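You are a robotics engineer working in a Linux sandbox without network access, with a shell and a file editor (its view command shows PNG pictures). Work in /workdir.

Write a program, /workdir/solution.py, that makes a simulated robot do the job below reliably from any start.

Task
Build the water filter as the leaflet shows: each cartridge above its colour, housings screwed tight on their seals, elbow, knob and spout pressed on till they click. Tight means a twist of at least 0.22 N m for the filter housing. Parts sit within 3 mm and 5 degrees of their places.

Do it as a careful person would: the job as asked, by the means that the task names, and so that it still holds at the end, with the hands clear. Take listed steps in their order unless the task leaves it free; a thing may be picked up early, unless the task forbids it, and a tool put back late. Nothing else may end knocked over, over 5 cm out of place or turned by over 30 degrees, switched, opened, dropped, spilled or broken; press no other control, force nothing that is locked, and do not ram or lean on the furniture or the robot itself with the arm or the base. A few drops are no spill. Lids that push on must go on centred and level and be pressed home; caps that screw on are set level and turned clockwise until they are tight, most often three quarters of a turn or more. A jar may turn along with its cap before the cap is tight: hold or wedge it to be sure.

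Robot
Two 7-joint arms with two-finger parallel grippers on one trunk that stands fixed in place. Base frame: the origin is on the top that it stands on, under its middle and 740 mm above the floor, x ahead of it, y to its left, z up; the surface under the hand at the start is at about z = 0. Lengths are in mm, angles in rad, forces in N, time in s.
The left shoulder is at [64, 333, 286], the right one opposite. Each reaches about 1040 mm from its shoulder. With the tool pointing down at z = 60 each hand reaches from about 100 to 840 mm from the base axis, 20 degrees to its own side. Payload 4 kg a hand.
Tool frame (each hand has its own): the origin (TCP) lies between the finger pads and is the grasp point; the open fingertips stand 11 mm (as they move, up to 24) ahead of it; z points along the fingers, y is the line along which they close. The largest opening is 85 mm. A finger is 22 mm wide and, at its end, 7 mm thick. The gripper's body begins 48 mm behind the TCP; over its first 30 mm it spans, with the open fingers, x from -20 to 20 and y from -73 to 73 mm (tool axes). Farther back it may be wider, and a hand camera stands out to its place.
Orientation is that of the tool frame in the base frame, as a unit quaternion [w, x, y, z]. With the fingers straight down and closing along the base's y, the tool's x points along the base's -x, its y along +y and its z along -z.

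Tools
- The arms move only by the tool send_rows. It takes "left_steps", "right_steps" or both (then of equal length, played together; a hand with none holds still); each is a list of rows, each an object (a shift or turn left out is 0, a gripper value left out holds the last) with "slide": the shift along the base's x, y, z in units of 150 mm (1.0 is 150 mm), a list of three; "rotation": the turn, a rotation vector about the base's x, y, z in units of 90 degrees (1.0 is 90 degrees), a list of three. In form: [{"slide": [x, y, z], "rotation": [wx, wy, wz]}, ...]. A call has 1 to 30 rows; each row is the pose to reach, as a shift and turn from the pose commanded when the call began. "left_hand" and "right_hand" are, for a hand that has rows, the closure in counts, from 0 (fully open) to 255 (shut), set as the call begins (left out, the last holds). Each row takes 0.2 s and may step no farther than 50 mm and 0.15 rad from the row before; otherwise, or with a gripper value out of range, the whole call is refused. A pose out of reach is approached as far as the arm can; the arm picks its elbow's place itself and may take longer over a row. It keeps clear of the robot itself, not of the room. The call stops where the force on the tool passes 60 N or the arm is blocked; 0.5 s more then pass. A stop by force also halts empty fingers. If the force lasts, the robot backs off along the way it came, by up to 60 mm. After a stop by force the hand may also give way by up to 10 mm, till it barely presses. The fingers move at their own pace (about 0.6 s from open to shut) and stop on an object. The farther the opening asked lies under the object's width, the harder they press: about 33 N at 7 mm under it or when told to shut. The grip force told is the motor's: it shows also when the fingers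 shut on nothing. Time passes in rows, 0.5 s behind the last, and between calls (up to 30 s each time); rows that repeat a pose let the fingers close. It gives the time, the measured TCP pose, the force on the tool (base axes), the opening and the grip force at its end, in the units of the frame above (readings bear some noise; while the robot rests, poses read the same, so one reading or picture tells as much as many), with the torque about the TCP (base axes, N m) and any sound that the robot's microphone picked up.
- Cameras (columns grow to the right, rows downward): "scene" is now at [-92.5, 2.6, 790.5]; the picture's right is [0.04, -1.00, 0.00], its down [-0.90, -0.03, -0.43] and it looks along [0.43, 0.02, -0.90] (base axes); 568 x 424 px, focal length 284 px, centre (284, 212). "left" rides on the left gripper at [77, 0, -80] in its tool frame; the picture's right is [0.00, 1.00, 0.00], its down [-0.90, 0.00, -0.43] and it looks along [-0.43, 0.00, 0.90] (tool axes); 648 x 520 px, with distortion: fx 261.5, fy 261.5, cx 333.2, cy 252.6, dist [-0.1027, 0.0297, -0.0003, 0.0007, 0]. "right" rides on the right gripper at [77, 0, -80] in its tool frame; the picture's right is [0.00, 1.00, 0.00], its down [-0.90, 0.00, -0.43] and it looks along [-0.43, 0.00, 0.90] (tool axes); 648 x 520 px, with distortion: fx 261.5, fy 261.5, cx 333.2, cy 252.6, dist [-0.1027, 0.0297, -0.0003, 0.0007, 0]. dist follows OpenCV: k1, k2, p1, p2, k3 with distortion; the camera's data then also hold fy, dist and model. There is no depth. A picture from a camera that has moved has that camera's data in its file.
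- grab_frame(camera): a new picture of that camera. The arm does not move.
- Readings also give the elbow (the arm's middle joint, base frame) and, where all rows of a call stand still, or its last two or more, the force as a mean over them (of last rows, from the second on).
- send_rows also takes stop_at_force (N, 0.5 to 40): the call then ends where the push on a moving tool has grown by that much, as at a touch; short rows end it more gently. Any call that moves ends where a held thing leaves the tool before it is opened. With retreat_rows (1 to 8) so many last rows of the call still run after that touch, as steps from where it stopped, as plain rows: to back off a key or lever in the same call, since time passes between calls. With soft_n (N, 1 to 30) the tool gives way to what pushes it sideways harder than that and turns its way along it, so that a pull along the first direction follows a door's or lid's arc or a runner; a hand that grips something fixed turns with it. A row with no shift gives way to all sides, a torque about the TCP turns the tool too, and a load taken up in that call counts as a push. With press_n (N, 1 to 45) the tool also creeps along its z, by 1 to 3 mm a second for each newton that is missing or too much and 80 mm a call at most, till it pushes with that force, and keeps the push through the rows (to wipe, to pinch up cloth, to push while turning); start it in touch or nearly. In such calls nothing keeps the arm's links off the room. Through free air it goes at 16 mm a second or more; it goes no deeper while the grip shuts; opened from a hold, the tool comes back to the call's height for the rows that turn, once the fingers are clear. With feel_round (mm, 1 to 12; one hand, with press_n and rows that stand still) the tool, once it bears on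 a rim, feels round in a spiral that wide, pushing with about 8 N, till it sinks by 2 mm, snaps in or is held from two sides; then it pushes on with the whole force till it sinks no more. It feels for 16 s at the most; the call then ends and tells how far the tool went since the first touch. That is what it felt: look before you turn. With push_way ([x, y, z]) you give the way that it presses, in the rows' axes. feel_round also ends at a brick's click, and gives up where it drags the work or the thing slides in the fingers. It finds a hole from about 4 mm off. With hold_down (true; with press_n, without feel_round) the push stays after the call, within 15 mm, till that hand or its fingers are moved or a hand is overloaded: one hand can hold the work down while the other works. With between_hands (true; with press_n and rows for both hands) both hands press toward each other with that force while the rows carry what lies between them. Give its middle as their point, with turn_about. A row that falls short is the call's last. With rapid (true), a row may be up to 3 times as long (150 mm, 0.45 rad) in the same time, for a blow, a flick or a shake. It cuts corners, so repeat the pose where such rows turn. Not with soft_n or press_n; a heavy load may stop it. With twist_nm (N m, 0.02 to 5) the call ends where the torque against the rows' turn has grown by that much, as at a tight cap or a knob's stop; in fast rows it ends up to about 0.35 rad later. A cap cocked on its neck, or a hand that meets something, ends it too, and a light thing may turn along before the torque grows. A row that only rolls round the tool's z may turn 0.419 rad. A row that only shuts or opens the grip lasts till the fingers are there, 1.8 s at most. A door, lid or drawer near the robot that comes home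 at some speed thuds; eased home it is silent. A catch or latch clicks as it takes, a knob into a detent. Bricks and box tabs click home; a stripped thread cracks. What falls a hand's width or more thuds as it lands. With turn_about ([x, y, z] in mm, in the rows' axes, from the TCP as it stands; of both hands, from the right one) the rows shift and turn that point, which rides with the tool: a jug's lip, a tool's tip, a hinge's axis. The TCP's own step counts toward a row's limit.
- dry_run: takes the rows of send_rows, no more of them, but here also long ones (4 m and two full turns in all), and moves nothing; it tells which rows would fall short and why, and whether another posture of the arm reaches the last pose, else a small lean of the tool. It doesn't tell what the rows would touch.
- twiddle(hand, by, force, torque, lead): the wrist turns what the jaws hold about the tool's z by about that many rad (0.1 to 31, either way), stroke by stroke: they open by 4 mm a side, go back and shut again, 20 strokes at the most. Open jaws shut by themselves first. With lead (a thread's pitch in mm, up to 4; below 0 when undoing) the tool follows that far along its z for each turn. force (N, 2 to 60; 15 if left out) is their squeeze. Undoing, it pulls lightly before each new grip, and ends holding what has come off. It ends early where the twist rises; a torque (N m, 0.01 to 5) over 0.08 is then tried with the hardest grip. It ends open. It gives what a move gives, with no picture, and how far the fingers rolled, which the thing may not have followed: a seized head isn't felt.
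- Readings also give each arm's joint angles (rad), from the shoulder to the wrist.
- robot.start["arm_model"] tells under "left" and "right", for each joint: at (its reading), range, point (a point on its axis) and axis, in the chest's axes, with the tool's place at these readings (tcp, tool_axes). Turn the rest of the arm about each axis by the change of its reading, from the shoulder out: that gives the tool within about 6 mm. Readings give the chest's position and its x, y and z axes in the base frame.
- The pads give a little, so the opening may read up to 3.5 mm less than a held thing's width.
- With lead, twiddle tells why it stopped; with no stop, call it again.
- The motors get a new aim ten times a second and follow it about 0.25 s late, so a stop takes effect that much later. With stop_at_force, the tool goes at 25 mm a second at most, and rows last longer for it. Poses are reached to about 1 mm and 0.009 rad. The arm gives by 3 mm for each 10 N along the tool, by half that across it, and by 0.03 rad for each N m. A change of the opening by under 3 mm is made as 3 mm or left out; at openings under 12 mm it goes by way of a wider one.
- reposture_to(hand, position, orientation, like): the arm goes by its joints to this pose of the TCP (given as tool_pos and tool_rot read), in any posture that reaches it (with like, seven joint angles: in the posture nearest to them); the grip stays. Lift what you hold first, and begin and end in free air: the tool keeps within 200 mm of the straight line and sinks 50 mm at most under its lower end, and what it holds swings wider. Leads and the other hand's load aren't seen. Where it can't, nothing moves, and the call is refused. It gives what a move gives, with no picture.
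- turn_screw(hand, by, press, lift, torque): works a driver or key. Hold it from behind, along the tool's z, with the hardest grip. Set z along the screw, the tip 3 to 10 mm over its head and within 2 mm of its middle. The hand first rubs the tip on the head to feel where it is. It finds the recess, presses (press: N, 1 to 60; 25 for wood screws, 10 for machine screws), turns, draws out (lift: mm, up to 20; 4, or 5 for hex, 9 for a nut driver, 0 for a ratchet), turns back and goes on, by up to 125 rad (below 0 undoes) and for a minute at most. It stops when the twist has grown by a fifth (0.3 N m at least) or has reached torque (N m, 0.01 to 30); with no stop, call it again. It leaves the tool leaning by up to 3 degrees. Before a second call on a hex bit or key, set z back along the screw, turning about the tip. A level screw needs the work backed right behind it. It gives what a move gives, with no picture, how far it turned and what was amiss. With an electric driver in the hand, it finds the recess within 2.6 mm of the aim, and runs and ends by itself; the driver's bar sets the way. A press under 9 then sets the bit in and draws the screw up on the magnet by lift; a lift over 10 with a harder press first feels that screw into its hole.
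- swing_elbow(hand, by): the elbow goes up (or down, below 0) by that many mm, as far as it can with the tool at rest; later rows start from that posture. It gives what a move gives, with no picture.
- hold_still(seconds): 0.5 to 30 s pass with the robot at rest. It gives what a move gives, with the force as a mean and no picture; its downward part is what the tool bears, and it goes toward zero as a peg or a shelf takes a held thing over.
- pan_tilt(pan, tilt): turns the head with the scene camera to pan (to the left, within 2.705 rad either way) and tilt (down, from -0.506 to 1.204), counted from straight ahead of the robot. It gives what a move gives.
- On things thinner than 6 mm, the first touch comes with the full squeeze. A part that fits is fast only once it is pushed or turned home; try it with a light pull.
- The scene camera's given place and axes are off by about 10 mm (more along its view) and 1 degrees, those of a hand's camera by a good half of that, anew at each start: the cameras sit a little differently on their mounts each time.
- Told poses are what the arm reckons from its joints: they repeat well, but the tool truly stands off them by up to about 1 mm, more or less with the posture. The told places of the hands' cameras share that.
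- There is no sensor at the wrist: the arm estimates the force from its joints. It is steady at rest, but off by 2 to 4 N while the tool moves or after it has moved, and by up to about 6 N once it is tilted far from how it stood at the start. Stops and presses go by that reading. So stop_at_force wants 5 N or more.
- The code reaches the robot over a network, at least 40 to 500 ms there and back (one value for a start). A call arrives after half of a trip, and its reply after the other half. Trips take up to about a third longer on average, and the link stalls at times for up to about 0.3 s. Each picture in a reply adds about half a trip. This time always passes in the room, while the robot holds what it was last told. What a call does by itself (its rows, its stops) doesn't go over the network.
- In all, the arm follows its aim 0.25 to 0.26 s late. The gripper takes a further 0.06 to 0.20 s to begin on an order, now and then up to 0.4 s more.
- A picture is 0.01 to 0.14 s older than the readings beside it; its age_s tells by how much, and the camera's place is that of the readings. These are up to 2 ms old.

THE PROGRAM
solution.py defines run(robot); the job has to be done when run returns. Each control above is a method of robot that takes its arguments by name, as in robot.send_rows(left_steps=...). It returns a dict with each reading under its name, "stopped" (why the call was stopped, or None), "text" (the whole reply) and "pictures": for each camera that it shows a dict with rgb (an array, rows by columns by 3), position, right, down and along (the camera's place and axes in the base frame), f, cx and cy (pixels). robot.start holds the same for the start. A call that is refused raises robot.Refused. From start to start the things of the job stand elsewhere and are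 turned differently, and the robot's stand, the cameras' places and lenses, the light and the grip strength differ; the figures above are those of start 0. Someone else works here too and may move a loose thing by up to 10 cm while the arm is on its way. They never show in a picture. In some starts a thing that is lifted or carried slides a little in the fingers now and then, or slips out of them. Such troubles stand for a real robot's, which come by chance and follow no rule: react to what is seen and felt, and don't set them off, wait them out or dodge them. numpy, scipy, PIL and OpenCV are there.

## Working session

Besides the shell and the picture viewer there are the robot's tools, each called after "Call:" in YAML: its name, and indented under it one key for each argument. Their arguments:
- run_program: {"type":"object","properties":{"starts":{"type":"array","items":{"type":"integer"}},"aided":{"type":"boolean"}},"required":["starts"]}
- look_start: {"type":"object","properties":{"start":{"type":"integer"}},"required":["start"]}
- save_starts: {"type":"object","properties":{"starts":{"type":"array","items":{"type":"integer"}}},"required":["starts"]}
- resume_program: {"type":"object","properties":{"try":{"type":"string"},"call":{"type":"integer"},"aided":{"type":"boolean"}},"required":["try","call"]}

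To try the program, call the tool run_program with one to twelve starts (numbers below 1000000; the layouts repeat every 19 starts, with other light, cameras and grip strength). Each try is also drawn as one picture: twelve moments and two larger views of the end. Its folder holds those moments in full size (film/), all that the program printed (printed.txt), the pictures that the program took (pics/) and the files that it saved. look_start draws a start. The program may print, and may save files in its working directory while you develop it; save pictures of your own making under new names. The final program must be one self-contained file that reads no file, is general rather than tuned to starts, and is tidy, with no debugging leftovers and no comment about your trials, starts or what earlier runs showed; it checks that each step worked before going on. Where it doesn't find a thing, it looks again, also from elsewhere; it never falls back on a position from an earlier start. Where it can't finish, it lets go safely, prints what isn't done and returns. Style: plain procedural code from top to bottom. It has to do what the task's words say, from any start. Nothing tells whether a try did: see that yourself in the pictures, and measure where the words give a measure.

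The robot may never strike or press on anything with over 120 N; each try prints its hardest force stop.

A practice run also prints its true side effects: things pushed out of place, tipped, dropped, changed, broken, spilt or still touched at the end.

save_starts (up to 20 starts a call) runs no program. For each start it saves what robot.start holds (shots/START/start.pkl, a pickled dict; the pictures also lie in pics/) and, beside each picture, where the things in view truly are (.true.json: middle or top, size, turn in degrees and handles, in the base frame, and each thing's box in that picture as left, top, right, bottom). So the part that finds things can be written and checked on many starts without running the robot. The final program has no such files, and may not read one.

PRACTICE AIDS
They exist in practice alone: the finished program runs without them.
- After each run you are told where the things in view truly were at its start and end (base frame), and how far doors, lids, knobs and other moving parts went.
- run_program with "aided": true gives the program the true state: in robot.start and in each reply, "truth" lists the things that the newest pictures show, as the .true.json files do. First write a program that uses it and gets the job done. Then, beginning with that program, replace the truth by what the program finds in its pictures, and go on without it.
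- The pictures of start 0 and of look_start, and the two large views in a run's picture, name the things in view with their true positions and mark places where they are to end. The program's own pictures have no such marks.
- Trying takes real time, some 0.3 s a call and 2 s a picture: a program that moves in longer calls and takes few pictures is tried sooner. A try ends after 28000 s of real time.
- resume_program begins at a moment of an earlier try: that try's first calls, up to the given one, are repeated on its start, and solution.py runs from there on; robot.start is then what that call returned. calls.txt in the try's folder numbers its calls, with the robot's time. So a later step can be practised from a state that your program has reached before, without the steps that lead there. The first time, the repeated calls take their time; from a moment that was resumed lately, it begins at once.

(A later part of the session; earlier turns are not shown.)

```bash
cd /workdir/dev; cat src/20_arms.py
```

```text
# ---------------------------------------------------------------- the arms

OPEN = 85.0
TRUNK = [rod((0, 0, 0), (0, 0, 90), 50), block((-100, -27, 86), (73, 27, 110)),
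         rod((0, 0, 100), (-110, 0, 760), 32), rod((-110, 0, 700), (-110, 0, 900), 100),
         *[rod((60, y, 0), (60, y, 330), 54) for y in (330, -330)]]
BESIDE = {hand: [rod((60, y, 250), (60, y, 1000), 72)] for hand, y in zip(HANDS, (-330, 330))}  # the other arm, parked


def tip_reach(width):
    """How far the fingertips stand ahead of the tool's origin at an opening."""
    return np.sqrt(57.15 ** 2 - (width / 2 - 4.9) ** 2) - 32


def finger_balls(width):
    """Spheres in the tool's frame that fill both fingers with their links."""
    y, z = width / 2, tip_reach(width)
    one = [(x, y + t, z, 0) for x in (-11, 11) for t in (0, 7)]
    one += [(x, y + 3.5, z - d, 3.5) for x in (-7.5, 0, 7.5) for d in (3.5, 12, 22, 33)]
    one += [(0, y + 8, z - d, 7) for d in (12, 22, 32)]
    one += [(x, y + t, z - d, 9) for x in (-7, 7) for t, d in ((9, 44), (24, 50))]
    one += [(x, (y + 24) * (1 - k) + 60 * k, (z - 50) * (1 - k) - 82 * k, 10) for x in (-6, 6) for k in (0.5, 1)]
    one += [(x, (y + 9) / 2 + 6, (z - 44) / 2 - 38, 9) for x in (-11, 11)]
    one = np.array(one)
    return np.vstack([one, one * [1, -1, 1, 1]])


HAND_BALLS = np.array([(0, y, -64, 17) for y in (-16, 0, 16)] + [(0, y, -86, 21) for y in (-25, 25)]
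                      + [(0, 0, z, 41) for z in (-120, -155, -190, -225, -260)]
                      + [(-43, y, z, 17) for y in (-7, 7) for z in (-93, -106)]
                      + [(80, 0, -97, 26), (50, 0, -112, 12)] + [(60, y, -153, 21) for y in (-28, 0, 28)], float)


def hand_balls(width):
    return np.vstack([finger_balls(width), HAND_BALLS])


def learn_arm(model, chest):
    """An arm's joint axes and its tool's pose in the base frame, at the readings of the robot's model."""
    axes = unit(np.array(model["axis"], float))
    cross = np.array([np.cross(np.eye(3), axis) for axis in axes])
    tool = shift(*(np.array(model["tcp"]) + chest))
    tool[:3, :3] = Rotation.from_matrix(np.array(model["tool_axes"]).T).as_matrix()
    return SimpleNamespace(at=np.array(model["at"]), axes=axes, cross=cross, tool=tool,
                           points=np.array(model["point"]) + chest, limits=np.array(model["range"]))


def forward(hand, joints):
    """Tool poses, joint places and joint axes for rows of joint angles."""
    arm = S.arms[hand]
    change = np.atleast_2d(joints) - arm.at
    pose = np.tile(np.eye(4), (len(change), 1, 1))
    points, axes = [], []
    for i, (k, point) in enumerate(zip(arm.cross, arm.points)):
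        points.append(pose[:, :3, :3] @ point + pose[:, :3, 3])
        axes.append(pose[:, :3, :3] @ arm.axes[i])
        a = change[:, i, None, None]
        step = np.eye(3) + np.sin(a) * k + (1 - np.cos(a)) * (k @ k)
        pose[:, :3, :3] = pose[:, :3, :3] @ step
        pose[:, :3, 3] = points[-1] - pose[:, :3, :3] @ point
    return pose @ arm.tool, np.stack(points, 1), np.stack(axes, 1)


def converge(hand, joints, goals, rounds):
    """Moves rows of joint angles the least way to the goal poses; also gives what is left, in mm."""
    for k in range(rounds + 1):
        tool, points, axes = forward(hand, joints)
        spin = 0.5 * np.cross(tool[:, :3, :3], goals[..., :3, :3], axis=-2).sum(-1)
        error = np.c_[(goals[..., :3, 3] - tool[:, :3, 3]) / 1000, spin]
        if k == rounds:
            return joints, np.linalg.norm(error, axis=1) * 1000
        jac = np.concatenate([np.cross(axes, tool[:, None, :3, 3] - points) / 1000, axes], 2)
        gain = np.linalg.solve(np.swapaxes(jac, 1, 2) @ jac + 1e-5 * np.eye(6), error[..., None])
        joints = joints + np.clip((jac @ gain)[..., 0], -0.3, 0.3)


def zyz_angles(rot):
    """Both sets of z-y-z angles of rotation matrices."""
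    first = np.stack([np.arctan2(rot[..., 1, 2], rot[..., 0, 2]), np.arccos(np.clip(rot[..., 2, 2], -1, 1)),
                      np.arctan2(rot[..., 2, 1], -rot[..., 2, 0])], -1)
    second = np.stack([first[..., 0] + np.pi, -first[..., 1], first[..., 2] + np.pi], -1)
    return first, second


def postures(hand, goals):
    """Joint angles that reach the goal poses with the elbow swung to several places, and their goals' numbers."""
    tool, points, axes = (v[0] for v in forward(hand, np.zeros(7)))
    shoulder = np.r_[points[0, :2], points[1, 2]]
    upper, fore, reach = np.diff([points[1, 2], points[3, 2], points[5, 2], tool[2, 3]])
    swings = np.radians([0, -20, 20, -40, 40, -62, 62, -85, 85])
    index, swing = np.repeat(np.arange(len(goals)), len(swings)), np.tile(swings, len(goals))[:, None]
    span = goals[index, :3, 3] - reach * goals[index, :3, 2] - shoulder
    far = np.linalg.norm(span, axis=1, keepdims=True)
    keep = (far[:, 0] > 235) & (far[:, 0] < upper + fore - 8)
    index, swing, far, along = index[keep], swing[keep], far[keep], unit(span[keep])
    side = unit(np.cross(UP, along))
    out = np.cross(along, side) * np.cos(swing) + side * np.sin(swing)
    cos = (upper ** 2 + far ** 2 - fore ** 2) / (2 * upper * far)
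    z3, y3 = cos * along + np.sqrt(1 - cos ** 2) * out, np.cross(out, along)
    z4 = unit(far * along - upper * z3)
    bend = np.arccos((z3 * z4).sum(1, keepdims=True))
    wrist = np.stack([np.cross(y3, z4), y3, z4], 1) @ goals[index, :3, :3] @ tool[:3, :3].T
    rows = np.vstack([np.c_[a, bend, b] for a in zyz_angles(np.stack([np.cross(y3, z3), y3, z3], 2))
                      for b in zyz_angles(wrist)])
    rows = (rows * np.sign(axes.sum(1)) + np.pi) % (2 * np.pi) - np.pi
    index = np.tile(index, 4)
    keep = joint_room(hand, rows) > -0.05
    if not keep.any():
        return rows[keep], index[keep]
    rows, left = converge(hand, rows[keep], goals[index[keep]], 4)
    return rows[left < 1], index[keep][left < 1]


def joint_room(hand, joints):
    """How far the nearest joint is from its stop, in rad; the elbow needs less of that than the others."""
    limits = S.arms[hand].limits
    return (np.minimum(joints - limits[:, 0], limits[:, 1] - joints) * [1, 1, 1, 2.5, 1, 1, 1]).min(-1)


def arm_balls(points, axes):
    """Centres and radii of spheres that fill the upper arm and the forearm."""
    k = np.array([0.3, 0.5, 0.7, 0.88])[:, None]
    shoulder, elbow, wrist = points[:, 1, None], points[:, 3, None], points[:, 5, None]
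    sides = np.array([-1.0, 1.0])[:, None]
    centres = [shoulder + k * (elbow - shoulder), elbow + 28 * sides * axes[:, 3, None],
               elbow + k * (wrist - elbow), wrist + 20 * sides * axes[:, 5, None]]
    return np.concatenate(centres, 1), np.array([54] * 4 + [52] * 2 + [50, 46, 44, 44] + [42] * 2, float)


def other_hand(hand):
    return HANDS[1 - HANDS.index(hand)]


def tool_pose(hand):
    w, x, y, z = S.read[hand + "_tool_rot"]
    pose = shift(*S.read[hand + "_tool_pos"])
    pose[:3, :3] = Rotation.from_quat([x, y, z, w]).as_matrix()
    return pose


def joints_of(hand):
    return np.array(S.read[hand + "_joint angles"])


def width_of(hand):
    return S.read[hand + "_grip_width"]


# ---------------------------------------------------------------- keeping clear

FAR = 40.0  # gaps wider than this are all the same
BACK, RIGHT, CEILING = -200.0, -700.0, 1150.0  # the arms keep within these bounds


def gap_to_pieces(pieces, pose, centres, radii, gap):
    """Lowers the spheres' gaps to their distances from the pieces."""
    corners = place(pose, np.vstack([piece.points for piece in pieces]))
    reach = (radii + FAR)[:, None]
    near = np.flatnonzero(((centres > corners.min(0) - reach) & (centres < corners.max(0) + reach)).all(1))
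    if len(near):
        for piece in pieces:
            gap[near] = np.minimum(gap[near], depth_field(piece, pose, centres[near]) - radii[near])


def room_gap(centres, radii, skip=None, table=True, fences=True):
    """The least gap, for each row of spheres, to the table, the room and all things but the skipped one."""
    shape = centres.shape[:-1]
    centres, radii = centres.reshape(-1, 3), np.broadcast_to(radii, shape).ravel()
    x, y, z = centres.T
    gap = np.minimum(FAR, np.minimum.reduce([x - BACK, y - RIGHT, S.wall - y, CEILING - z]) - radii)
    if table:
        gap = np.minimum(gap, z - radii)
    if fences and S.furniture:
        gap_to_pieces(S.furniture, np.eye(4), centres, radii, gap)
    if S.clutter is not None:
        cells = ((centres - S.clutter.origin) / S.clutter.cell).T
        near = np.flatnonzero(((cells >= 0) & (cells <= np.array(S.clutter.field.shape)[:, None] - 1)).all(0))
        distance = ndimage.map_coordinates(S.clutter.field, cells[:, near], order=1)
        gap[near] = np.minimum(gap[near], distance - radii[near])
    for thing in S.things:
        if thing is not skip and thing.pose is not None:
            gap_to_pieces(SHAPES[thing.kind], thing.pose, centres, radii, gap)
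    return gap.reshape(shape).min(-1)


def trunk_gap(centres, radii, limbs=()):
    """The least gap, for each row of spheres, to the trunk, the arms' feet and these limbs."""
    shape = centres.shape[:-1]
    centres, radii = centres.reshape(-1, 3), np.broadcast_to(radii, shape).ravel()
    gap = np.full(len(radii), FAR)
    for piece in (*TRUNK, *limbs):
        gap_to_pieces([piece], np.eye(4), centres, radii, gap)
    return gap.reshape(shape).min(-1)


def limbs_of(hand):
    """Rods that cover an arm as it stands now."""
    tool, points, _ = (v[0] for v in forward(hand, joints_of(hand)))
    ends = [*points[[1, 3, 5]], tool[:3, 3]]
    return ([rod(a, b, radius, 6) for a, b, radius in zip(ends, ends[1:], (70, 70, 100))]
            + [rod(point - 70 * UP, point + 70 * UP, 70, 6) for point in ends[:3]])


def limb_gap(hand, joints, others):
    """The least gap of the arm's links, and of the hand to its own upper arm. It is also made small near singular
    postures and near those that the arm would not take."""
    tool, points, axes = forward(hand, joints)
    centres, radii = arm_balls(points, axes)
    grip = place(tool, HAND_BALLS[:, :3])
    own = np.linalg.norm(grip[:, :, None] - centres[:, None, :4], axis=-1) - HAND_BALLS[:, 3, None] - radii[:4]
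    jac = np.concatenate([np.cross(axes, tool[:, None, :3, 3] - points) / 400, axes], 2)
    return np.minimum.reduce([room_gap(centres, radii), trunk_gap(centres[:, 1:], radii[1:], others), own.min((1, 2)),
                              1200 * np.linalg.svd(jac, compute_uv=False)[:, -1],
                              *[100 * np.linalg.norm(joints - barred, axis=1) - 10 for barred in S.barred[hand]]])


def hand_gap(tools, balls, others):
    """The least gap round these spheres, which ride on the tool, at each of its poses."""
    centres = place(tools, balls[:, :3])
    return np.minimum(room_gap(centres, balls[:, 3]), trunk_gap(centres, balls[:, 3], others))


def carried_balls(hand):
    """Spheres in the tool's frame for the hand as it is now, with what it holds."""
    balls, held = hand_balls(width_of(hand)), S.held[hand]
    if held:
        own = balls_of(held.kind)
        balls = np.vstack([balls, np.c_[place(held.in_hand, own[:, :3]), own[:, 3]]])
    return balls


def rank_ways(hand, ways, costs):
    """Of several ways, each a list of tool poses to pass in straight lines, those that the arm can take.

    The best comes first, and each as its total cost, its number and the joint angles at its first pose.
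    """
    if not len(ways):
        return []
    ways = np.array(ways)
    rows, index = postures(hand, ways[:, 0])
    now, room, gap, bent = rows, joint_room(hand, rows), np.full(len(rows), FAR), np.abs(rows[:, 5])
    for leg in range(ways.shape[1]):
        for k in (1 / 3, 2 / 3, 1) if leg and len(rows) else ():
            now, left = converge(hand, now, ways[index, leg - 1] * (1 - k) + ways[index, leg] * k, 2)
            room = np.minimum(room, np.where(left < 2, joint_room(hand, now), -1))
            bent = np.minimum(bent, np.abs(now[:, 5]))
        keep = room > 0.1
        if keep.any():
            gap[keep] = np.minimum(gap[keep], limb_gap(hand, now[keep], BESIDE[hand]))
        rows, now, index, room, gap, bent = (v[keep & (gap > 8)] for v in (rows, now, index, room, gap, bent))
    costs = costs + S.doubt * S.dice.random(len(ways))  # after setbacks, other ways get their chance
    score = (costs[index] + 6 * np.maximum(0.45 - room, 0) + 0.08 * np.maximum(30 - gap, 0)
             + 5 * np.maximum(0.4 - bent, 0) + 1.5 * np.maximum(0.7 - now[:, 3], 0)
             + 0.25 * np.linalg.norm(rows - joints_of(hand), axis=1) + 0.5 * np.abs(rows[:, 1]))
    order = np.argsort(score)
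    return [(score[k], index[k], rows[k]) for k in order[np.sort(np.unique(index[order], return_index=True)[1])]]


# ---------------------------------------------------------------- moving

def call(name, **arguments):
    """Uses a control and takes note of its readings, of clicks, and of a part that has left the fingers."""
    try:
        reply = getattr(S.robot, name)(**arguments)
    except S.robot.Refused as why:
        raise Refusal(f"{name} was refused: {why}") from why
    S.read.update({key: value for key, value in reply.items() if key != "pictures"})
    note_call(name, arguments, reply)  #dev
    heard = str(reply.get("heard"))
    if "snap" in heard or "pop" in heard:  # a part has gone home, or has come out again
        S.clicked = heard.rfind("snap") > heard.rfind("pop")
    for hand, thing in S.held.items():
        if thing and width_of(hand) < thing.width - 4:
            S.held[hand], thing.last_seen = None, tool_pose(hand)[:2, 3]
            raise Setback(f"the {thing.name} slipped out of the fingers")
    return reply


def send(hand, rows, width=None, **options):
    """Sends rows of (shift in mm, rotation vector in rad), with an opening in mm."""
    options[hand + "_steps"] = [{"slide": [float(v) / 150 for v in slide],
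                                 "rotation": [float(v) * 2 / np.pi for v in spin]} for slide, spin in rows]
    if width is not None:
        options[hand + "_hand"] = int(np.clip(round((OPEN + 0.2 - width) * 3), 0, 255))
    return call("send_rows", **options)


def stand_still(count):
    return [(np.zeros(3), np.zeros(3))] * count


def glide(hand, goal, step=20.0, **options):
    """Moves the tool in a straight line."""
    now = tool_pose(hand)
    slide, spin = goal[:3, 3] - now[:3, 3], Rotation.from_matrix(goal[:3, :3] @ now[:3, :3].T).as_rotvec()
    count = int(np.clip(np.ceil(max(np.linalg.norm(slide) / step, np.linalg.norm(spin) / 0.1)), 1, 30))
    return send(hand, [(slide * k / count, spin * k / count) for k in range(1, count + 1)], **options)


def set_width(hand, width):
    return send(hand, stand_still(1), width)


def leg_gap(hand, start, end, balls, others):
    """The gaps along a straight way in joint space."""
    count = int(np.abs(end - start).max() / 0.04) + 2
    rows = np.linspace(start, end, count)
    return np.minimum(limb_gap(hand, rows, others), hand_gap(forward(hand, rows)[0], balls, others))


def find_route(hand, start, end):
    """Joint angles to pass between two postures so that nothing is touched, by growing a tree of paths from each."""
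    balls, others, limits = carried_balls(hand), limbs_of(other_hand(hand)), S.arms[hand].limits
    ends = [leg_gap(hand, q, q, balls, others)[0] for q in (start, end)]

    def advance(a, b):
        gaps = leg_gap(hand, a, b, balls, others)
        rows = np.linspace(a, b, len(gaps))
        need = [gap - 2 + 20 * np.abs(rows - q).max(1) for gap, q in zip(ends, (start, end))]
        blocked = np.flatnonzero(gaps < np.minimum.reduce([*need, np.full(len(gaps), 20.0)]))
        return rows[max(blocked[0] - 3, 0)] if len(blocked) else b

    def free(a, b):
        return advance(a, b) is b

    def shortened(path):
        if len(path) < 2:
            return []
        k = next((k for k in range(len(path) - 1, 1, -1) if free(path[0], path[k])), 1)
        return [path[k]] + shortened(path[k:])

    if free(start, end):
        return [end]
    trees = [[[start]], [[end]]]
    for tree, q in zip(trees, (start, end)):
        pose = forward(hand, q)[0]
        for rise in ((0, 0, 70), (0, -30, 140), (-40, -60, 220)):
            via = converge(hand, q[None], shift(*rise) @ pose, 6)[0][0]
            if joint_room(hand, via) > 0.05 and free(tree[-1][-1], via):
                tree.append(tree[-1] + [via])
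    for a, b in sorted(product(*trees), key=lambda pair: len(pair[0]) + len(pair[1]))[1:]:
        if free(a[-1], b[-1]):
            return a[1:] + b[::-1]
    for attempt in range(400):
        mix = S.dice.random(7)
        via = start * mix + end * (1 - mix) + S.dice.normal(0, 0.2 + attempt / 200, 7)
        via = np.clip(via, limits[:, 0] + 0.1, limits[:, 1] - 0.1)
        for tree in trees[::(-1) ** attempt]:
            goal, nearest = via, min(tree, key=lambda path: np.linalg.norm(path[-1] - via))
            via = advance(nearest[-1], goal)
            tree.append(nearest + [via])
        if via is goal:
            return shortened(trees[0][-1] + trees[1][-1][-2::-1])
    raise Setback(f"no clear way for the {hand} arm")


def hop(hand, joints, pose):
    """A step through joint space, so short that the arm has no cause to stray. Tells whether it took that posture."""
    x, y, z, w = Rotation.from_matrix(pose[:3, :3]).as_quat()
    try:
        reply = call("reposture_to", hand=hand, position=[float(v) for v in pose[:3, 3]],
                     orientation=[float(v) for v in (w, x, y, z)], like=[float(v) for v in joints])
    except Refusal:
        reply = None
    asked, taken = forward(hand, [joints, joints_of(hand)])[1][:, 3]
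    if not reply or reply["stopped"] or np.linalg.norm(asked - taken) > 60:
        S.barred[hand].append(joints)
        note(f"BARRED {joints}")  #dev
        if reply and reply["stopped"]:
            raise Setback(reply["stopped"])
        return False
    return True


def follow_route(hand, joints, pose=None):
    """Takes an arm to a posture by a clear way, and plans anew if it balks."""
    for _ in range(4):
        route = [joints_of(hand), *find_route(hand, joints_of(hand), joints)]
        rows = np.vstack([np.linspace(a, b, int(np.linalg.norm(b - a) / 0.36) + 2)[1:]
                          for a, b in zip(route, route[1:])])
        poses = forward(hand, rows)[0]
        if pose is not None:
            poses[-1] = pose
        if all(hop(hand, row, goal) for row, goal in zip(rows, poses)):
            return
    raise Setback(f"the {hand} arm does not take the posture asked")


def park(hand):
    """Raises an arm upright, out of the other arm's way and out of the head's view."""
    now, limits = joints_of(hand), S.arms[hand].limits
    if forward(hand, now)[1][0, 5, 2] > 930:
        return
    steps = np.linspace(-2.4, 2.4, 9)
    rows = np.array([[now[0] + a, 0.04 * np.sign(now[1]), now[2] + b, 0.6, now[4] + c, bend, now[6]]
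                     for a in steps for b in steps[2:-2] for c in steps[2:-2] for bend in (-1.3, 1.3)])
    rows = np.clip(rows, limits[:, 0] + 0.2, limits[:, 1] - 0.2)
    others, (tools, points, _) = limbs_of(other_hand(hand)), forward(hand, rows)
    gap = np.minimum(limb_gap(hand, rows, others), hand_gap(tools, carried_balls(hand), others))
    x, y, z = tools[:, :3, 3].T
    astray = np.maximum([200 - x, 60 - points[:, 5, 0], 100 - y * (0.5 if hand == "left" else -0.5), 900 - z], 0).sum(0)
    follow_route(hand, rows[np.argmin(np.linalg.norm(rows - now, axis=1) + 0.3 * (FAR - gap) + 0.02 * astray)])


def travel(hand, joints, pose):
    """Only one arm works at a time: the other one is parked first."""
    park(other_hand(hand))
    follow_route(hand, joints, pose)


def go_to_one_of(hand, poses, costs, margin=15):
    """Takes the tool to the best of some poses that is clear, and tells whether there was one."""
    poses = np.array(poses)
    gaps = hand_gap(poses, carried_balls(hand), BESIDE[hand])
    poses, costs = poses[gaps > margin], (costs + 0.03 * (FAR - gaps))[gaps > margin]
    for _, index, joints in rank_ways(hand, poses[:, None], costs):
        travel(hand, joints, poses[index])
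        return True
    return False
```

```bash
cd /workdir/dev; sed -n 1,300p src/50_job.py
```

```text
# ---------------------------------------------------------------- handling parts

DOWN = [0, 0, -1]
# How high above its place a part first meets it.
ENTRY = {"seal": 8, "cartridge": 16, "housing": 6, "knob": 12, "elbow": 14, "spout": 14}


def refind(hand, thing):
    """Measures a part from where the hand is; gives up the approach if it or a neighbour has been moved."""
    view = look(hand)
    moved = [other for other in S.things if other.kind in TAKES and other.pose is not None and other.seat is None
             and other is not thing and seems_gone(other, view)]
    before = middle_of(thing.kind, thing.pose)
    least = 0.3 if thing.kind == "cartridge" else 0.42  # a cartridge's caps show faintly
    if not confirm(thing, [view], least=least) or wrong_way_round(thing, thing.pose, [view]):
        moved.append(thing)
    ray = unit(before - eye(view)[:3, 3])
    along = (middle_of(thing.kind, thing.pose) - before) @ ray
    if ray[2] > -0.67 and abs(along) < 5:  # a low view tells little of how far off the part is
        thing.pose = shift(*-along * ray) @ thing.pose
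    for other in moved:
        lose(other)
    if moved:
        raise Setback(f"the {moved[0].name} is not where it was")


def pick_up(thing, pick):
    """Looks at a part again on the way to it, grips it, checks the grip, and lifts it."""
    hand, grip = pick.hand, pick.grip
    S.hand = hand
    set_width(hand, pick.opening)
    travel(hand, pick.joints, back(thing.pose @ pick.hold, 50))
    for distance in (25, 0):
        refind(hand, thing)
        tool = back(thing.pose @ pick.hold, distance)
        stopped = glide(hand, tool, 6, stop_at_force=25)["stopped"]
        if stopped and np.linalg.norm(tool_pose(hand)[:3, 3] - tool[:3, 3]) > 3:
            lose(thing)
            raise Setback(f"the hand met something on its way to the {thing.name}")
    if thing.kind == "seal" and abs(pick.hold[2, 1]) < 0.1:  # the fingertips just touch what the seal lies on
        glide(hand, back(tool, -2), 1)
        send(hand, [(max(tool_pose(hand)[2, 3] - back(tool, -2)[2, 3], 0) * UP, np.zeros(3))])
    set_width(hand, 0)
    if abs(width_of(hand) - grip.width - 1) > 4:
        set_width(hand, pick.opening)
        lose(thing)
        raise Setback(f"the {thing.name} was not gripped as meant")
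    view, tool = look(hand), tool_pose(hand)
    thing.pose, thing.width = tool @ inverse(pick.hold), width_of(hand)
    if thing.kind != "seal":  # a seal centres itself between the pads
        confirm(thing, [view], 1)
    thing.in_hand = thing.looks = inverse(tool) @ thing.pose
    thing.pose, thing.fallen, thing.taken_at, S.held[hand], S.clicked = None, False, tool, thing, False
    if thing.kind != "seal":
        thing.looks = fit_held(hand, view, thing.in_hand)[0]
    note("looks", thing, tool @ thing.looks, 0)  #dev
    glide(hand, shift(z=50) @ tool, 8)


def fit_held(hand, view, start, slip=(0, 0, 0), swing=0.5):
    """Fits the held part's pose in the tool's frame, from a start that has slipped between the pads: along x and z,
    and about y. Also gives the share of its outline that fits, less a toll for how far it has slipped."""
    thing, tool = S.held[hand], tool_pose(hand)
    pinch = shift(z=tip_reach(thing.width) - 8)
    slipped = pinch @ shift(slip[0], 0, slip[1]) @ turn("y", slip[2]) @ inverse(pinch) @ start
    pose, share = fit([view], thing, tool @ slipped, [1, 0.3, 1, 0.3, swing, 0.3], (6, 4, 3, 2, 2), tool @ pinch)
    change = inverse(tool @ pinch) @ pose @ inverse(thing.looks) @ pinch
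    toll = min(0.01 * np.linalg.norm(change[:3, 3]), 0.08) + min(0.02 * angle_between(change[:3, 2], UP), 0.14)
    return inverse(tool) @ pose, share - toll


def measure_seal(hand, view):
    """Looks how a held seal has swung about the place where it is pinched."""
    seal, tool = S.held[hand], tool_pose(hand)
    pinch = tool @ shift(z=tip_reach(7) - 2.5)
    fits = [fit([view], seal, pinch @ turn("x", swing) @ inverse(pinch) @ tool @ seal.looks, [0.3, 0.3, 0.4, 6, 3, 2],
                (6, 4, 3, 2, 2), pinch) for swing in (0, -8, 8)]
    pose, share = best_of(fits)
    note("held prior", seal, tool @ seal.looks, 0)  #dev
    note("held fit", seal, pose, share)  #dev
    if share > 0.6:
        seal.in_hand, view.held = inverse(tool) @ pose, [(seal, pose)]


def measure_held(hand, view):
    """Looks whether the part has slid or swung between the fingers since it was gripped, and allows for that."""
    thing, tool = S.held[hand], tool_pose(hand)
    if thing.kind == "seal":
        return measure_seal(hand, view)
    unmoved = fit([view], thing, tool @ thing.looks, np.full(6, 0.01), (2,))[1]
    fits = [fit_held(hand, view, thing.looks)]
    for reach, enough in ((6, 0.8), (24, 0.5)):
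        if max(unmoved, best_of(fits)[1]) < enough:
            slides = range(-reach, reach + 1, 6)
            fits += [fit_held(hand, view, thing.looks, (x, z, 0))
                     for x, z in product(slides, slides) if 0 < np.hypot(x, z) < reach + 4]
            fits += [fit_held(hand, view, start, (0, 0, angle), 2)
                     for start in (thing.looks, best_of(fits)[0]) for angle in (0, -7, 7, -14, 14, -22, 22)]
    looks, share = best_of(fits)
    note(f"held {len(fits)} prior", thing, tool @ thing.in_hand, unmoved)  #dev
    if share > max(unmoved + 0.08, 0.3):
        thing.in_hand, thing.looks = looks @ inverse(thing.looks) @ thing.in_hand, looks
        view.held = [(thing, tool @ looks)]
        note("SLID", thing, tool @ thing.in_hand, share)  #dev


def carry(hand, targets, costs, support, tries=2):
    """Takes the held part over the best of the targets, lines it up just above it, and gives that target."""
    thing = S.held[hand]
    measure_held(hand, look(hand))
    put = choose_put(hand, thing, thing.in_hand, thing.width, targets, costs)
    if not put:
        raise Setback(f"the {thing.name} cannot be put down as it is held")
    target = put.target
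    travel(hand, put.joints, shift(z=RISE[thing.kind]) @ target @ inverse(thing.in_hand))
    if support is None and thing.kind not in ROUND and target[2, 2] > 0.9:
        support = S.board
    low = ENTRY[thing.kind] * (support is not None) + 4
    for height in (low + 4, low):
        view = look(hand)
        measure_held(hand, view)
        if support:
            before = support.pose
            seen = confirm(support, [view], 0.7, 0.3)
            if not seen and not (tries and relocate(support)):
                raise Setback(f"the {support.name} is not where it was")
            target = support.pose @ inverse(before) @ target
            if not seen:
                return carry(hand, [target], np.zeros(1), support, tries - 1)
        tool = target @ inverse(thing.in_hand)
        glide(hand, shift(z=max(tool_pose(hand)[2, 3] - tool[2, 3], height)) @ tool)
        glide(hand, shift(z=height) @ tool, 8)
    return target, support


def height_over(hand, target):
    """How far the held part still is above the target."""
    return (tool_pose(hand) @ S.held[hand].in_hand)[2, 3] - target[2, 3]


def press(hand, force, **options):
    send(hand, stand_still(8), press_n=force, push_way=DOWN, **options)


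def lower(hand, target, into_hole):
    """Sets the held part down, feeling for the hole if it meets a rim."""
    thing = S.held[hand]
    glide(hand, shift(z=-1) @ target @ inverse(thing.in_hand), 1.5, stop_at_force=8)
    if height_over(hand, target) > 1.5 and not S.clicked:
        press(hand, 6)
    if into_hole and height_over(hand, target) > ENTRY[thing.kind] / 2 and not S.clicked:
        press(hand, 10, feel_round=5)
    if height_over(hand, target) > 8 and not S.clicked:
        measure_held(hand, look(hand))
        if height_over(hand, target) > 8:
            raise Setback(f"the {thing.name} does not go down into its place")


def let_go(hand, pose, spare=10):
    thing, S.held[hand] = S.held[hand], None
    thing.pose = pose
    set_width(hand, thing.width + spare)


def draw_back(hand):
    glide(hand, back(tool_pose(hand), 50), 10)


def set_aside(hand, targets, costs):
    """Leaves the held part at one of these resting places."""
    thing = S.held[hand]
    target, support = carry(hand, targets, costs, None)
    try:
        lower(hand, target, support is not None)
    except Setback:
        S.furniture.append(rod(target[:3, 3] * [1, 1, 0], target[:3, 3] + 10 * UP, 25))  # something unseen stands there
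        raise
    let_go(hand, shift(z=-target[2, 3]) @ target if thing.kind == "seal" else target)
    draw_back(hand)
    refind(hand, thing)


def shove_clear(thing):
    """Shoves a part that is hemmed in out into the open. It then has to be found anew."""
    shove = plan_shove(thing)
    if not shove:
        raise Setback(f"no grip found for the {thing.name}")
    note(f"shove {shove.hand} {shove.slide} {shove.opening}", thing, thing.pose, 0)  #dev
    hand = S.hand = shove.hand
    set_width(hand, shove.opening)
    travel(hand, shove.joints, back(shove.tool, 50))
    if not glide(hand, shove.tool, 6, stop_at_force=15)["stopped"]:
        glide(hand, shift(*shove.slide) @ shove.tool, 6, stop_at_force=15)
        glide(hand, shift(*-4 * unit(shove.slide)) @ tool_pose(hand))
        thing.pose = shift(*tool_pose(hand)[:2, 3] - shove.tool[:2, 3]) @ thing.pose
    draw_back(hand)
    lose(thing)


def get_clear():
    """After a setback: takes the working hand out of what it was in, and sets down what it holds."""
    hand = S.hand
    thing, tool = S.held[hand], tool_pose(hand)
    if thing:
        if tool[2, 3] < 250:
            glide(hand, shift(z=RISE[thing.kind]) @ tool, 8)
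        set_aside(hand, *resting_places(thing, thing.taken_at @ thing.in_hand))
    elif tool[2, 3] < 200:
        draw_back(hand)


def give_up():
    """Leaves the hands empty; a part that finds no resting place is set down on what is under it."""
    try:
        get_clear()
    except Setback:
        hand = S.hand
        if S.held[hand]:
            glide(hand, shift(z=-tool_pose(hand)[2, 3]) @ tool_pose(hand), 5, stop_at_force=8)
            let_go(hand, None)
        draw_back(hand)


# ---------------------------------------------------------------- seating parts

def seal_as_it_lies(hand, seal):
    """How a seal is seen round its neck, flat on the deck or hung askew on the rim, and how well that fits."""
    view = look(hand)
    confirm(S.base, [view], 1)
    fits = [fit([view], seal, seal.pose, [0.7, 0.7, 0.3, 0.3, 0.3, 0.1], (4, 3, 2, 2))]
    for angle, (out, up, tilt) in product(range(0, 360, 45), ((0, 10, 14), (-3, 13.5, 24))):
        hung = seal.pose @ turn("z", angle) @ shift(out, 0, up) @ turn("y", -tilt) @ shift(z=-2.7)
        fits.append(fit([view], seal, hung, [1, 1, 2, 6, 6, 0.1], (4, 3, 2, 2)))
    note(f"flat {fits[0][1]:.2f}", seal, *best_of(fits))  #dev
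    return best_of(fits)


def pat(hand, seal, angle):
    """Presses a seal's high side, which lies in that direction, down to the rim, then outward and on down the neck."""
    ways = list(product((0, 180), (0, -15, 15)))
    tips = shift(*seal.pose[:3, 3] + 45 * UP) @ turn("z", angle + 90)
    tools = [back(tips @ turn("z", flip) @ turn("y", 180 - tilt), tip_reach(38)) for flip, tilt in ways]
    set_width(hand, 38)
    if go_to_one_of(hand, tools, [abs(tilt) / 3 for _, tilt in ways], 5):
        above = tool_pose(hand)
        glide(hand, shift(z=-28) @ above, 2.5, stop_at_force=10)
        set_width(hand, 46)
        glide(hand, shift(z=-39) @ above, 2, stop_at_force=10)
        glide(hand, shift(z=25) @ above, 10)


def seat_seal(hand, seal, target):
    """Hooks the seal's far side over the neck, draws it snug, levels it and lets it drop.
    If it then hangs askew, pats it down."""
    level = hooked(target, seal.in_hand, 0, 0)
    near_side = (level @ seal.in_hand)[2, 3] + 2.5
    last_tilt = np.clip(1.35 * (near_side - NECK_TOP + 2.5), 0, 10)  # keeps the far side under the rim
    note(f"VAR lean {np.degrees(np.arcsin(abs(seal.looks[1, 2]))):.0f} near {near_side:.1f} tilt {last_tilt:.1f}")  #dev
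    for tilt, beyond, height, step in ((14, 4.5, 8, 8), (14, 4.5, 0, 2), (14, -1.5, 0, 1), (last_tilt, -3, 0, 0.5)):
        glide(hand, shift(z=height) @ hooked(target, seal.in_hand, tilt, beyond), step)
    let_go(hand, shift(z=DECK - target[2, 3]) @ target, 7)
    seal.seat = inverse(S.base.pose) @ seal.pose
    glide(hand, shift(z=65) @ level, 8)
    for pats_left in range(4, -1, -1):
        pose, share = seal_as_it_lies(hand, seal)
        if share > 0.6 and middle_of("seal", pose)[2] < DECK + 7:
            return
        if share < 0.4 or not pats_left:
            break
        pat(hand, seal, heading(-pose[:3, 2]))
    lose(seal)
    raise Setback("the seal does not lie flat round its neck")


def seat_cartridge(hand, cartridge, target):
    lower(hand, target, True)
    press(hand, 8)
    let_go(hand, target)
    draw_back(hand)


def roll(hand, angle, step):
    """Turns the tool about its own axis, by that many degrees."""
    spin, count = tool_pose(hand)[:3, 2] * np.radians(angle), int(abs(angle) / step) + 1
    return send(hand, [(np.zeros(3), spin * k / count) for k in range(1, count + 1)])


def stroke(hand, end, way):
    """Screws down (1) or undoes (-1) by one stroke. A turn of the wrist also swings the elbow, so all strokes stay
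    short of the tool's pose `end`. Gives the rad turned, and whether the twist rose to that of a tight housing."""
    first = end @ turn("z", -STROKE * (way > 0))
    set_width(hand, 66)
    roll(hand, heading((inverse(tool_pose(hand)) @ first)[:3, 0]), 15)
    reply = call("twiddle", hand=hand, by=way * float(np.radians(STROKE)), force=30, torque=0.35, lead=3 * way)
    return abs(reply["fingers rolled"]), "torque asked for" in str(reply["stopped"])


def wrench(hand):
    """Turns a housing on with the hardest grip, until the wrist has borne well over the twist that counts as tight."""
    for _ in range(3):
```

```bash
cd /workdir/dev; sed -n 301,570p src/50_job.py
```

```text
        set_width(hand, 0)
        borne = roll(hand, 11.5, 1.5)[hand + "_torque"][2]
        eased = set_width(hand, 70)[hand + "_torque"][2]
        note(f"wrench {borne - eased:.2f}")  #dev
        if borne - eased > 0.6:
            return
        roll(hand, -11.5, 15)


def seat_housing(hand, housing, target):
    """Sets the housing level on the thread and turns it clockwise till it is tight, which takes two turns.
    If it binds sooner, or never, it is undone again."""
    lower(hand, target, True)
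    let_go(hand, target)
    grips = [target @ grip.tool for grip in grips_of("housing")[0]]
    end = min(grips, key=lambda tool: angle_between(tool[:3, 0], tool_pose(hand)[:3, 0]))
    glide(hand, end)
    rolled = binds = 0
    while binds < 3 and rolled < 20:
        angle, tight = stroke(hand, end, 1)
        rolled, binds = rolled + angle, binds + (angle < 1 or tight)
        if tight and rolled > 11.5:
            housing.pose = shift(z=-6) @ target
            wrench(hand)
            return draw_back(hand)
    for _ in range(int(min(rolled, 14) / np.radians(STROKE)) + 2):
        stroke(hand, end, -1)
    set_width(hand, 70)
    raise Setback("the housing does not come tight")


def press_till_click(hand, forces):
    for force in forces:
        if not S.clicked:
            press(hand, force)


def press_home(hand, part, target):
    """Presses a part home with the grip, and lets go.
    If the fingers slide before it clicks, presses with their tips on its shoulder."""
    press_till_click(hand, (16, 22, 28))
    tool = tool_pose(hand)
    let_go(hand, shift(z=-1) @ target)
    draw_back(hand)
    if not S.clicked:
        if part.kind == "spout":
            tool = shift(z=38) @ target @ inverse(part.in_hand)
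            glide(hand, back(tool, 50))
            glide(hand, tool, 8)
            set_width(hand, 13)
        else:
            top = target @ shift(z=points_of(part.kind)[:, 2].max())
            set_width(hand, 0)
            glide(hand, shift(*(top[:3, 3] - tool[:3, 3] - (tip_reach(0) + 4) * tool[:3, 2])) @ tool, 8)
        press_till_click(hand, (20, 30, 40))
        glide(hand, shift(z=6) @ tool_pose(hand), 3)
        set_width(hand, 35)
        draw_back(hand)
    if not S.clicked:
        raise Setback(f"the {part.name} did not click")


def turn_of(part):
    """By how many degrees a pressed-on part is seen to be turned from the way in which it should point."""
    views = look_round(*part.pose[:2, 3])
    confirm(S.base, views, 1.5)
    fits = [fit(views, part, part.pose @ turn("z", angle), [0.5, 0.5, 0.5, 0.3, 0.3, 10], (4, 3, 2, 2), part.pose)
            for angle in (0, -8, 8, -16, 16)]
    pose, share = best_of(fits)
    note("turn", part, pose, share)  #dev
    return heading((inverse(part.pose) @ pose)[:3, 0]) * (share > 0.45)


def turn_back(hand, part, angle, joints):
    """Takes a pressed-on part as before, eases it out of its catch, turns it back by that angle and presses it home."""
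    tool = part.pose @ turn("z", angle) @ inverse(part.in_hand)
    set_width(hand, part.width + 10)
    travel(hand, converge(hand, joints[None], back(tool, 50), 6)[0][0], back(tool, 50))
    glide(hand, tool, 6, stop_at_force=25)
    set_width(hand, 0)
    S.held[hand] = part
    for _ in range(5):
        if S.clicked:
            send(hand, [(2 * UP, np.zeros(3))])
    glide(hand, part.pose @ turn("z", -angle) @ inverse(part.pose) @ tool_pose(hand), 1)
    press_home(hand, part, shift(z=1) @ part.pose)


def seat_click(hand, part, target):
    """Presses a part on till it clicks, and sets it right if it then points the wrong way."""
    lower(hand, target, True)
    joints = joints_of(hand)
    press_home(hand, part, target)
    part.seat = inverse(S.base.pose) @ part.pose
    angle = 0 if part.kind in ROUND else turn_of(part)
    for _ in range(3):
        if abs(angle) > 2.5:
            turn_back(hand, part, angle, joints)
            angle = turn_of(part)
    if abs(angle) > 4.5:
        print(f"Not done: the {part.name} is on, but turned by {abs(angle):.0f} degrees")


SEATING = {"seal": seat_seal, "cartridge": seat_cartridge, "housing": seat_housing,
           "knob": seat_click, "elbow": seat_click, "spout": seat_click}


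def check_seated(hand, part):
    """Looks whether the base has shifted and, for a part that was not felt to go fast, whether it sits in its place."""
    part.seat, views = inverse(S.base.pose) @ part.pose, [look(hand)]
    if not confirm(S.base, views, 1.5):
        relocate(S.base)
    note("seated", part, part.pose, 0)  #dev
    if part.kind != "cartridge":
        return
    for again in (False, True):
        views = look_round(*part.pose[:2, 3]) if again else views
        pose, share = fit(views, part, part.pose, [1, 1, 1, 1.5, 1.5, 5], (6, 4, 3, 2, 2))
        if share > 0.35 and apart(part.kind, pose, part.pose) < 4:
            return
    lose(part)
    raise Setback(f"the {part.name} is not seen in its place")


def in_the_way(part, goal):
    """Whether a loose part lies where something is to be put."""
    balls = balls_of(part.kind)
    centres = place(part.pose, balls[:, :3]) - goal[:3, 3]
    return ((np.hypot(centres[:, 0], centres[:, 1]) - balls[:, 3] < 27) & (centres[:, 2] > -25)).any()


def fell_into_place(parts, place_on_base):
    """Whether one of these seals lies flat round the neck already."""
    seat = shift(*place_on_base[:2, 3], DECK)
    for part in parts:
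        if part.kind == "seal" and apart("seal", part.pose, S.base.pose @ seat) < 4:
            part.seat, part.pose = seat, S.base.pose @ seat
            return True
    return False


def next_move(parts, goals):
    """The part, of some that are alike, that is easiest to take on to the goals, and its next move if it has one.

    Other loose parts are moved first if they are in the way, would get walled in, or leave no room for a grip.
    """
    others = [other for other in S.things if other.kind in TAKES and other.pose is not None and other.seat is None
              and other not in parts]
    for other in others:
        walled_in = parts[0].kind == "cartridge" != other.kind and gets_walled_in(other)
        move = (walled_in or in_the_way(other, goals()[0])) and plan_clearing(other)
        if move:
            return other, move
    options, parts = [], [part for part in parts if in_the_way(part, goals()[0])] or parts
    for part in sorted(parts, key=lambda part: (part.pose[2, 2] < 0.9, distance_between(part, S.base))):
        if not any(move and move.last for _, move in options):
            options.append((part, plan_next_move(part, goals())))
    for other in sorted(others, key=lambda other: distance_between(other, parts[0])):
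        if not any(move for _, move in options) and distance_between(other, parts[0]) < 130:
            options.append((other, plan_clearing(other)))
    options = [(part, move) for part, move in options if move]
    return min(options, key=lambda option: option[1].cost) if options else (parts[0], plan_clearing(parts[0]))


def install(name, place_on_base):
    """Takes one of the loose parts of that name to a place on the base and seats it. Tells whether that worked."""
    parts = [part for part in S.things if part.name == name and part.seat is None]

    def goals():
        goal = S.base.pose @ place_on_base
        return turned_round(goal) if parts[0].kind in ROUND else [goal]

    setbacks, stuck = 0, False
    for _ in range(24):
        S.doubt = 1.5 * max(setbacks - 1, 0)
        try:
            if stuck:
                get_clear()
            stuck = False
            for part in S.things:
                if part.pose is None and (part in parts or part.last_seen is not None) and not search(part):
                    raise Setback(f"the {part.name} was not found")
            if any(part.seat is not None for part in parts) or fell_into_place(parts, place_on_base):
                return True
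            part, move = next_move(parts, goals)
            if not move:
                shove_clear(part)
                continue
            hand = move.pick.hand
            note(f"move {part.name} {hand} {move.pick.grip.family} open {move.pick.opening} last {move.last} cost {move.cost:.1f}")  #dev
            pick_up(part, move.pick)
            if move.last:
                SEATING[part.kind](hand, part, carry(hand, goals(), np.zeros(len(goals())), S.base)[0])
                check_seated(hand, part)
                return True
            set_aside(hand, move.targets, move.costs)
            parts = [part] if part in parts else parts
        except Setback as why:
            print(f"{name}: {why}")
            note(f"SETBACK {why}")  #dev
            for part in parts:
                if part.seat is not None and not S.clicked:
                    lose(part)
            setbacks, stuck = setbacks + 1, True
            if setbacks > 8:
                break
    return False


# ---------------------------------------------------------------- the job

THINGS = [("base", "filter base", ("white",)), ("board", "seal board", ("orange",)),
          *[("housing", "housing", ("blue", "bluish"))] * 3,
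          *[("cartridge", f"{paint} cartridge", (paint,)) for paint in ("orange", "black", "white")],
          ("knob", "knob", ("red",)), ("elbow", "elbow", ("blue",)), *[("seal", "seal", ("black",))] * 3,
          ("spout", "spout", ("grey",))]


class Thing(Record):
    """A thing on the table. Its pose is None while it is held or lost; its seat is its pose on the base."""
    pose = in_hand = looks = taken_at = width = seat = last_seen = None
    fallen = False


def begin(robot):
    """Starts knowing nothing of where things are."""
    S.robot, S.read, S.dice = robot, dict(robot.start), np.random.default_rng(0)
    chest = np.array(robot.start["chest position"])
    S.arms = {hand: learn_arm(robot.start["arm_model"][hand], chest) for hand in HANDS}
    S.tints = {camera: [] for camera in ("scene", *HANDS)}
    S.mounts = {camera: np.zeros(6) for camera in S.tints}
    S.things = [Thing(kind=kind, name=name, paints=paints) for kind, name, paints in THINGS]
    S.base, S.board = S.things[:2]
    S.held, S.barred = dict.fromkeys(HANDS), {hand: [] for hand in HANDS}
    S.hand, S.clutter, S.doubt, S.clicked = "left", None, 0, False


def steps_of_job(colours):
    """The leaflet's steps: each part's name and where it is let down on the base."""
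    return ([("seal", shift(0, y, NECK_TOP + 0.3)) for y in NECKS]
            + [(f"{colour} cartridge", shift(0, y, DECK)) for colour, y in zip(colours, NECKS)]
            + [("housing", shift(0, y, 45)) for y in NECKS]
            + [("knob", shift(*STEM, 39)), ("elbow", shift(*INLET, 37) @ turn("z", 180)),
               ("spout", shift(*OUTLET, 37) @ turn("z", 180))])


def run(robot):
    begin(robot)
    for _ in range(3):
        try:
            find_base_from_head()
            survey()
            steps = steps_of_job(read_bars())
            break
        except Setback as why:
            print("Looking round:", why)
            note(f"SETBACK {why}")  #dev
    else:
        print("Not done: nothing is built")
        return
    while steps and install(*steps[0]):
        steps.pop(0)
    try:
        if steps:
            print("Not done:", ", ".join(name for name, _ in steps))
            give_up()
        for hand in HANDS:
            park(hand)
    except Setback as why:
        print("Could not draw back:", why)
```

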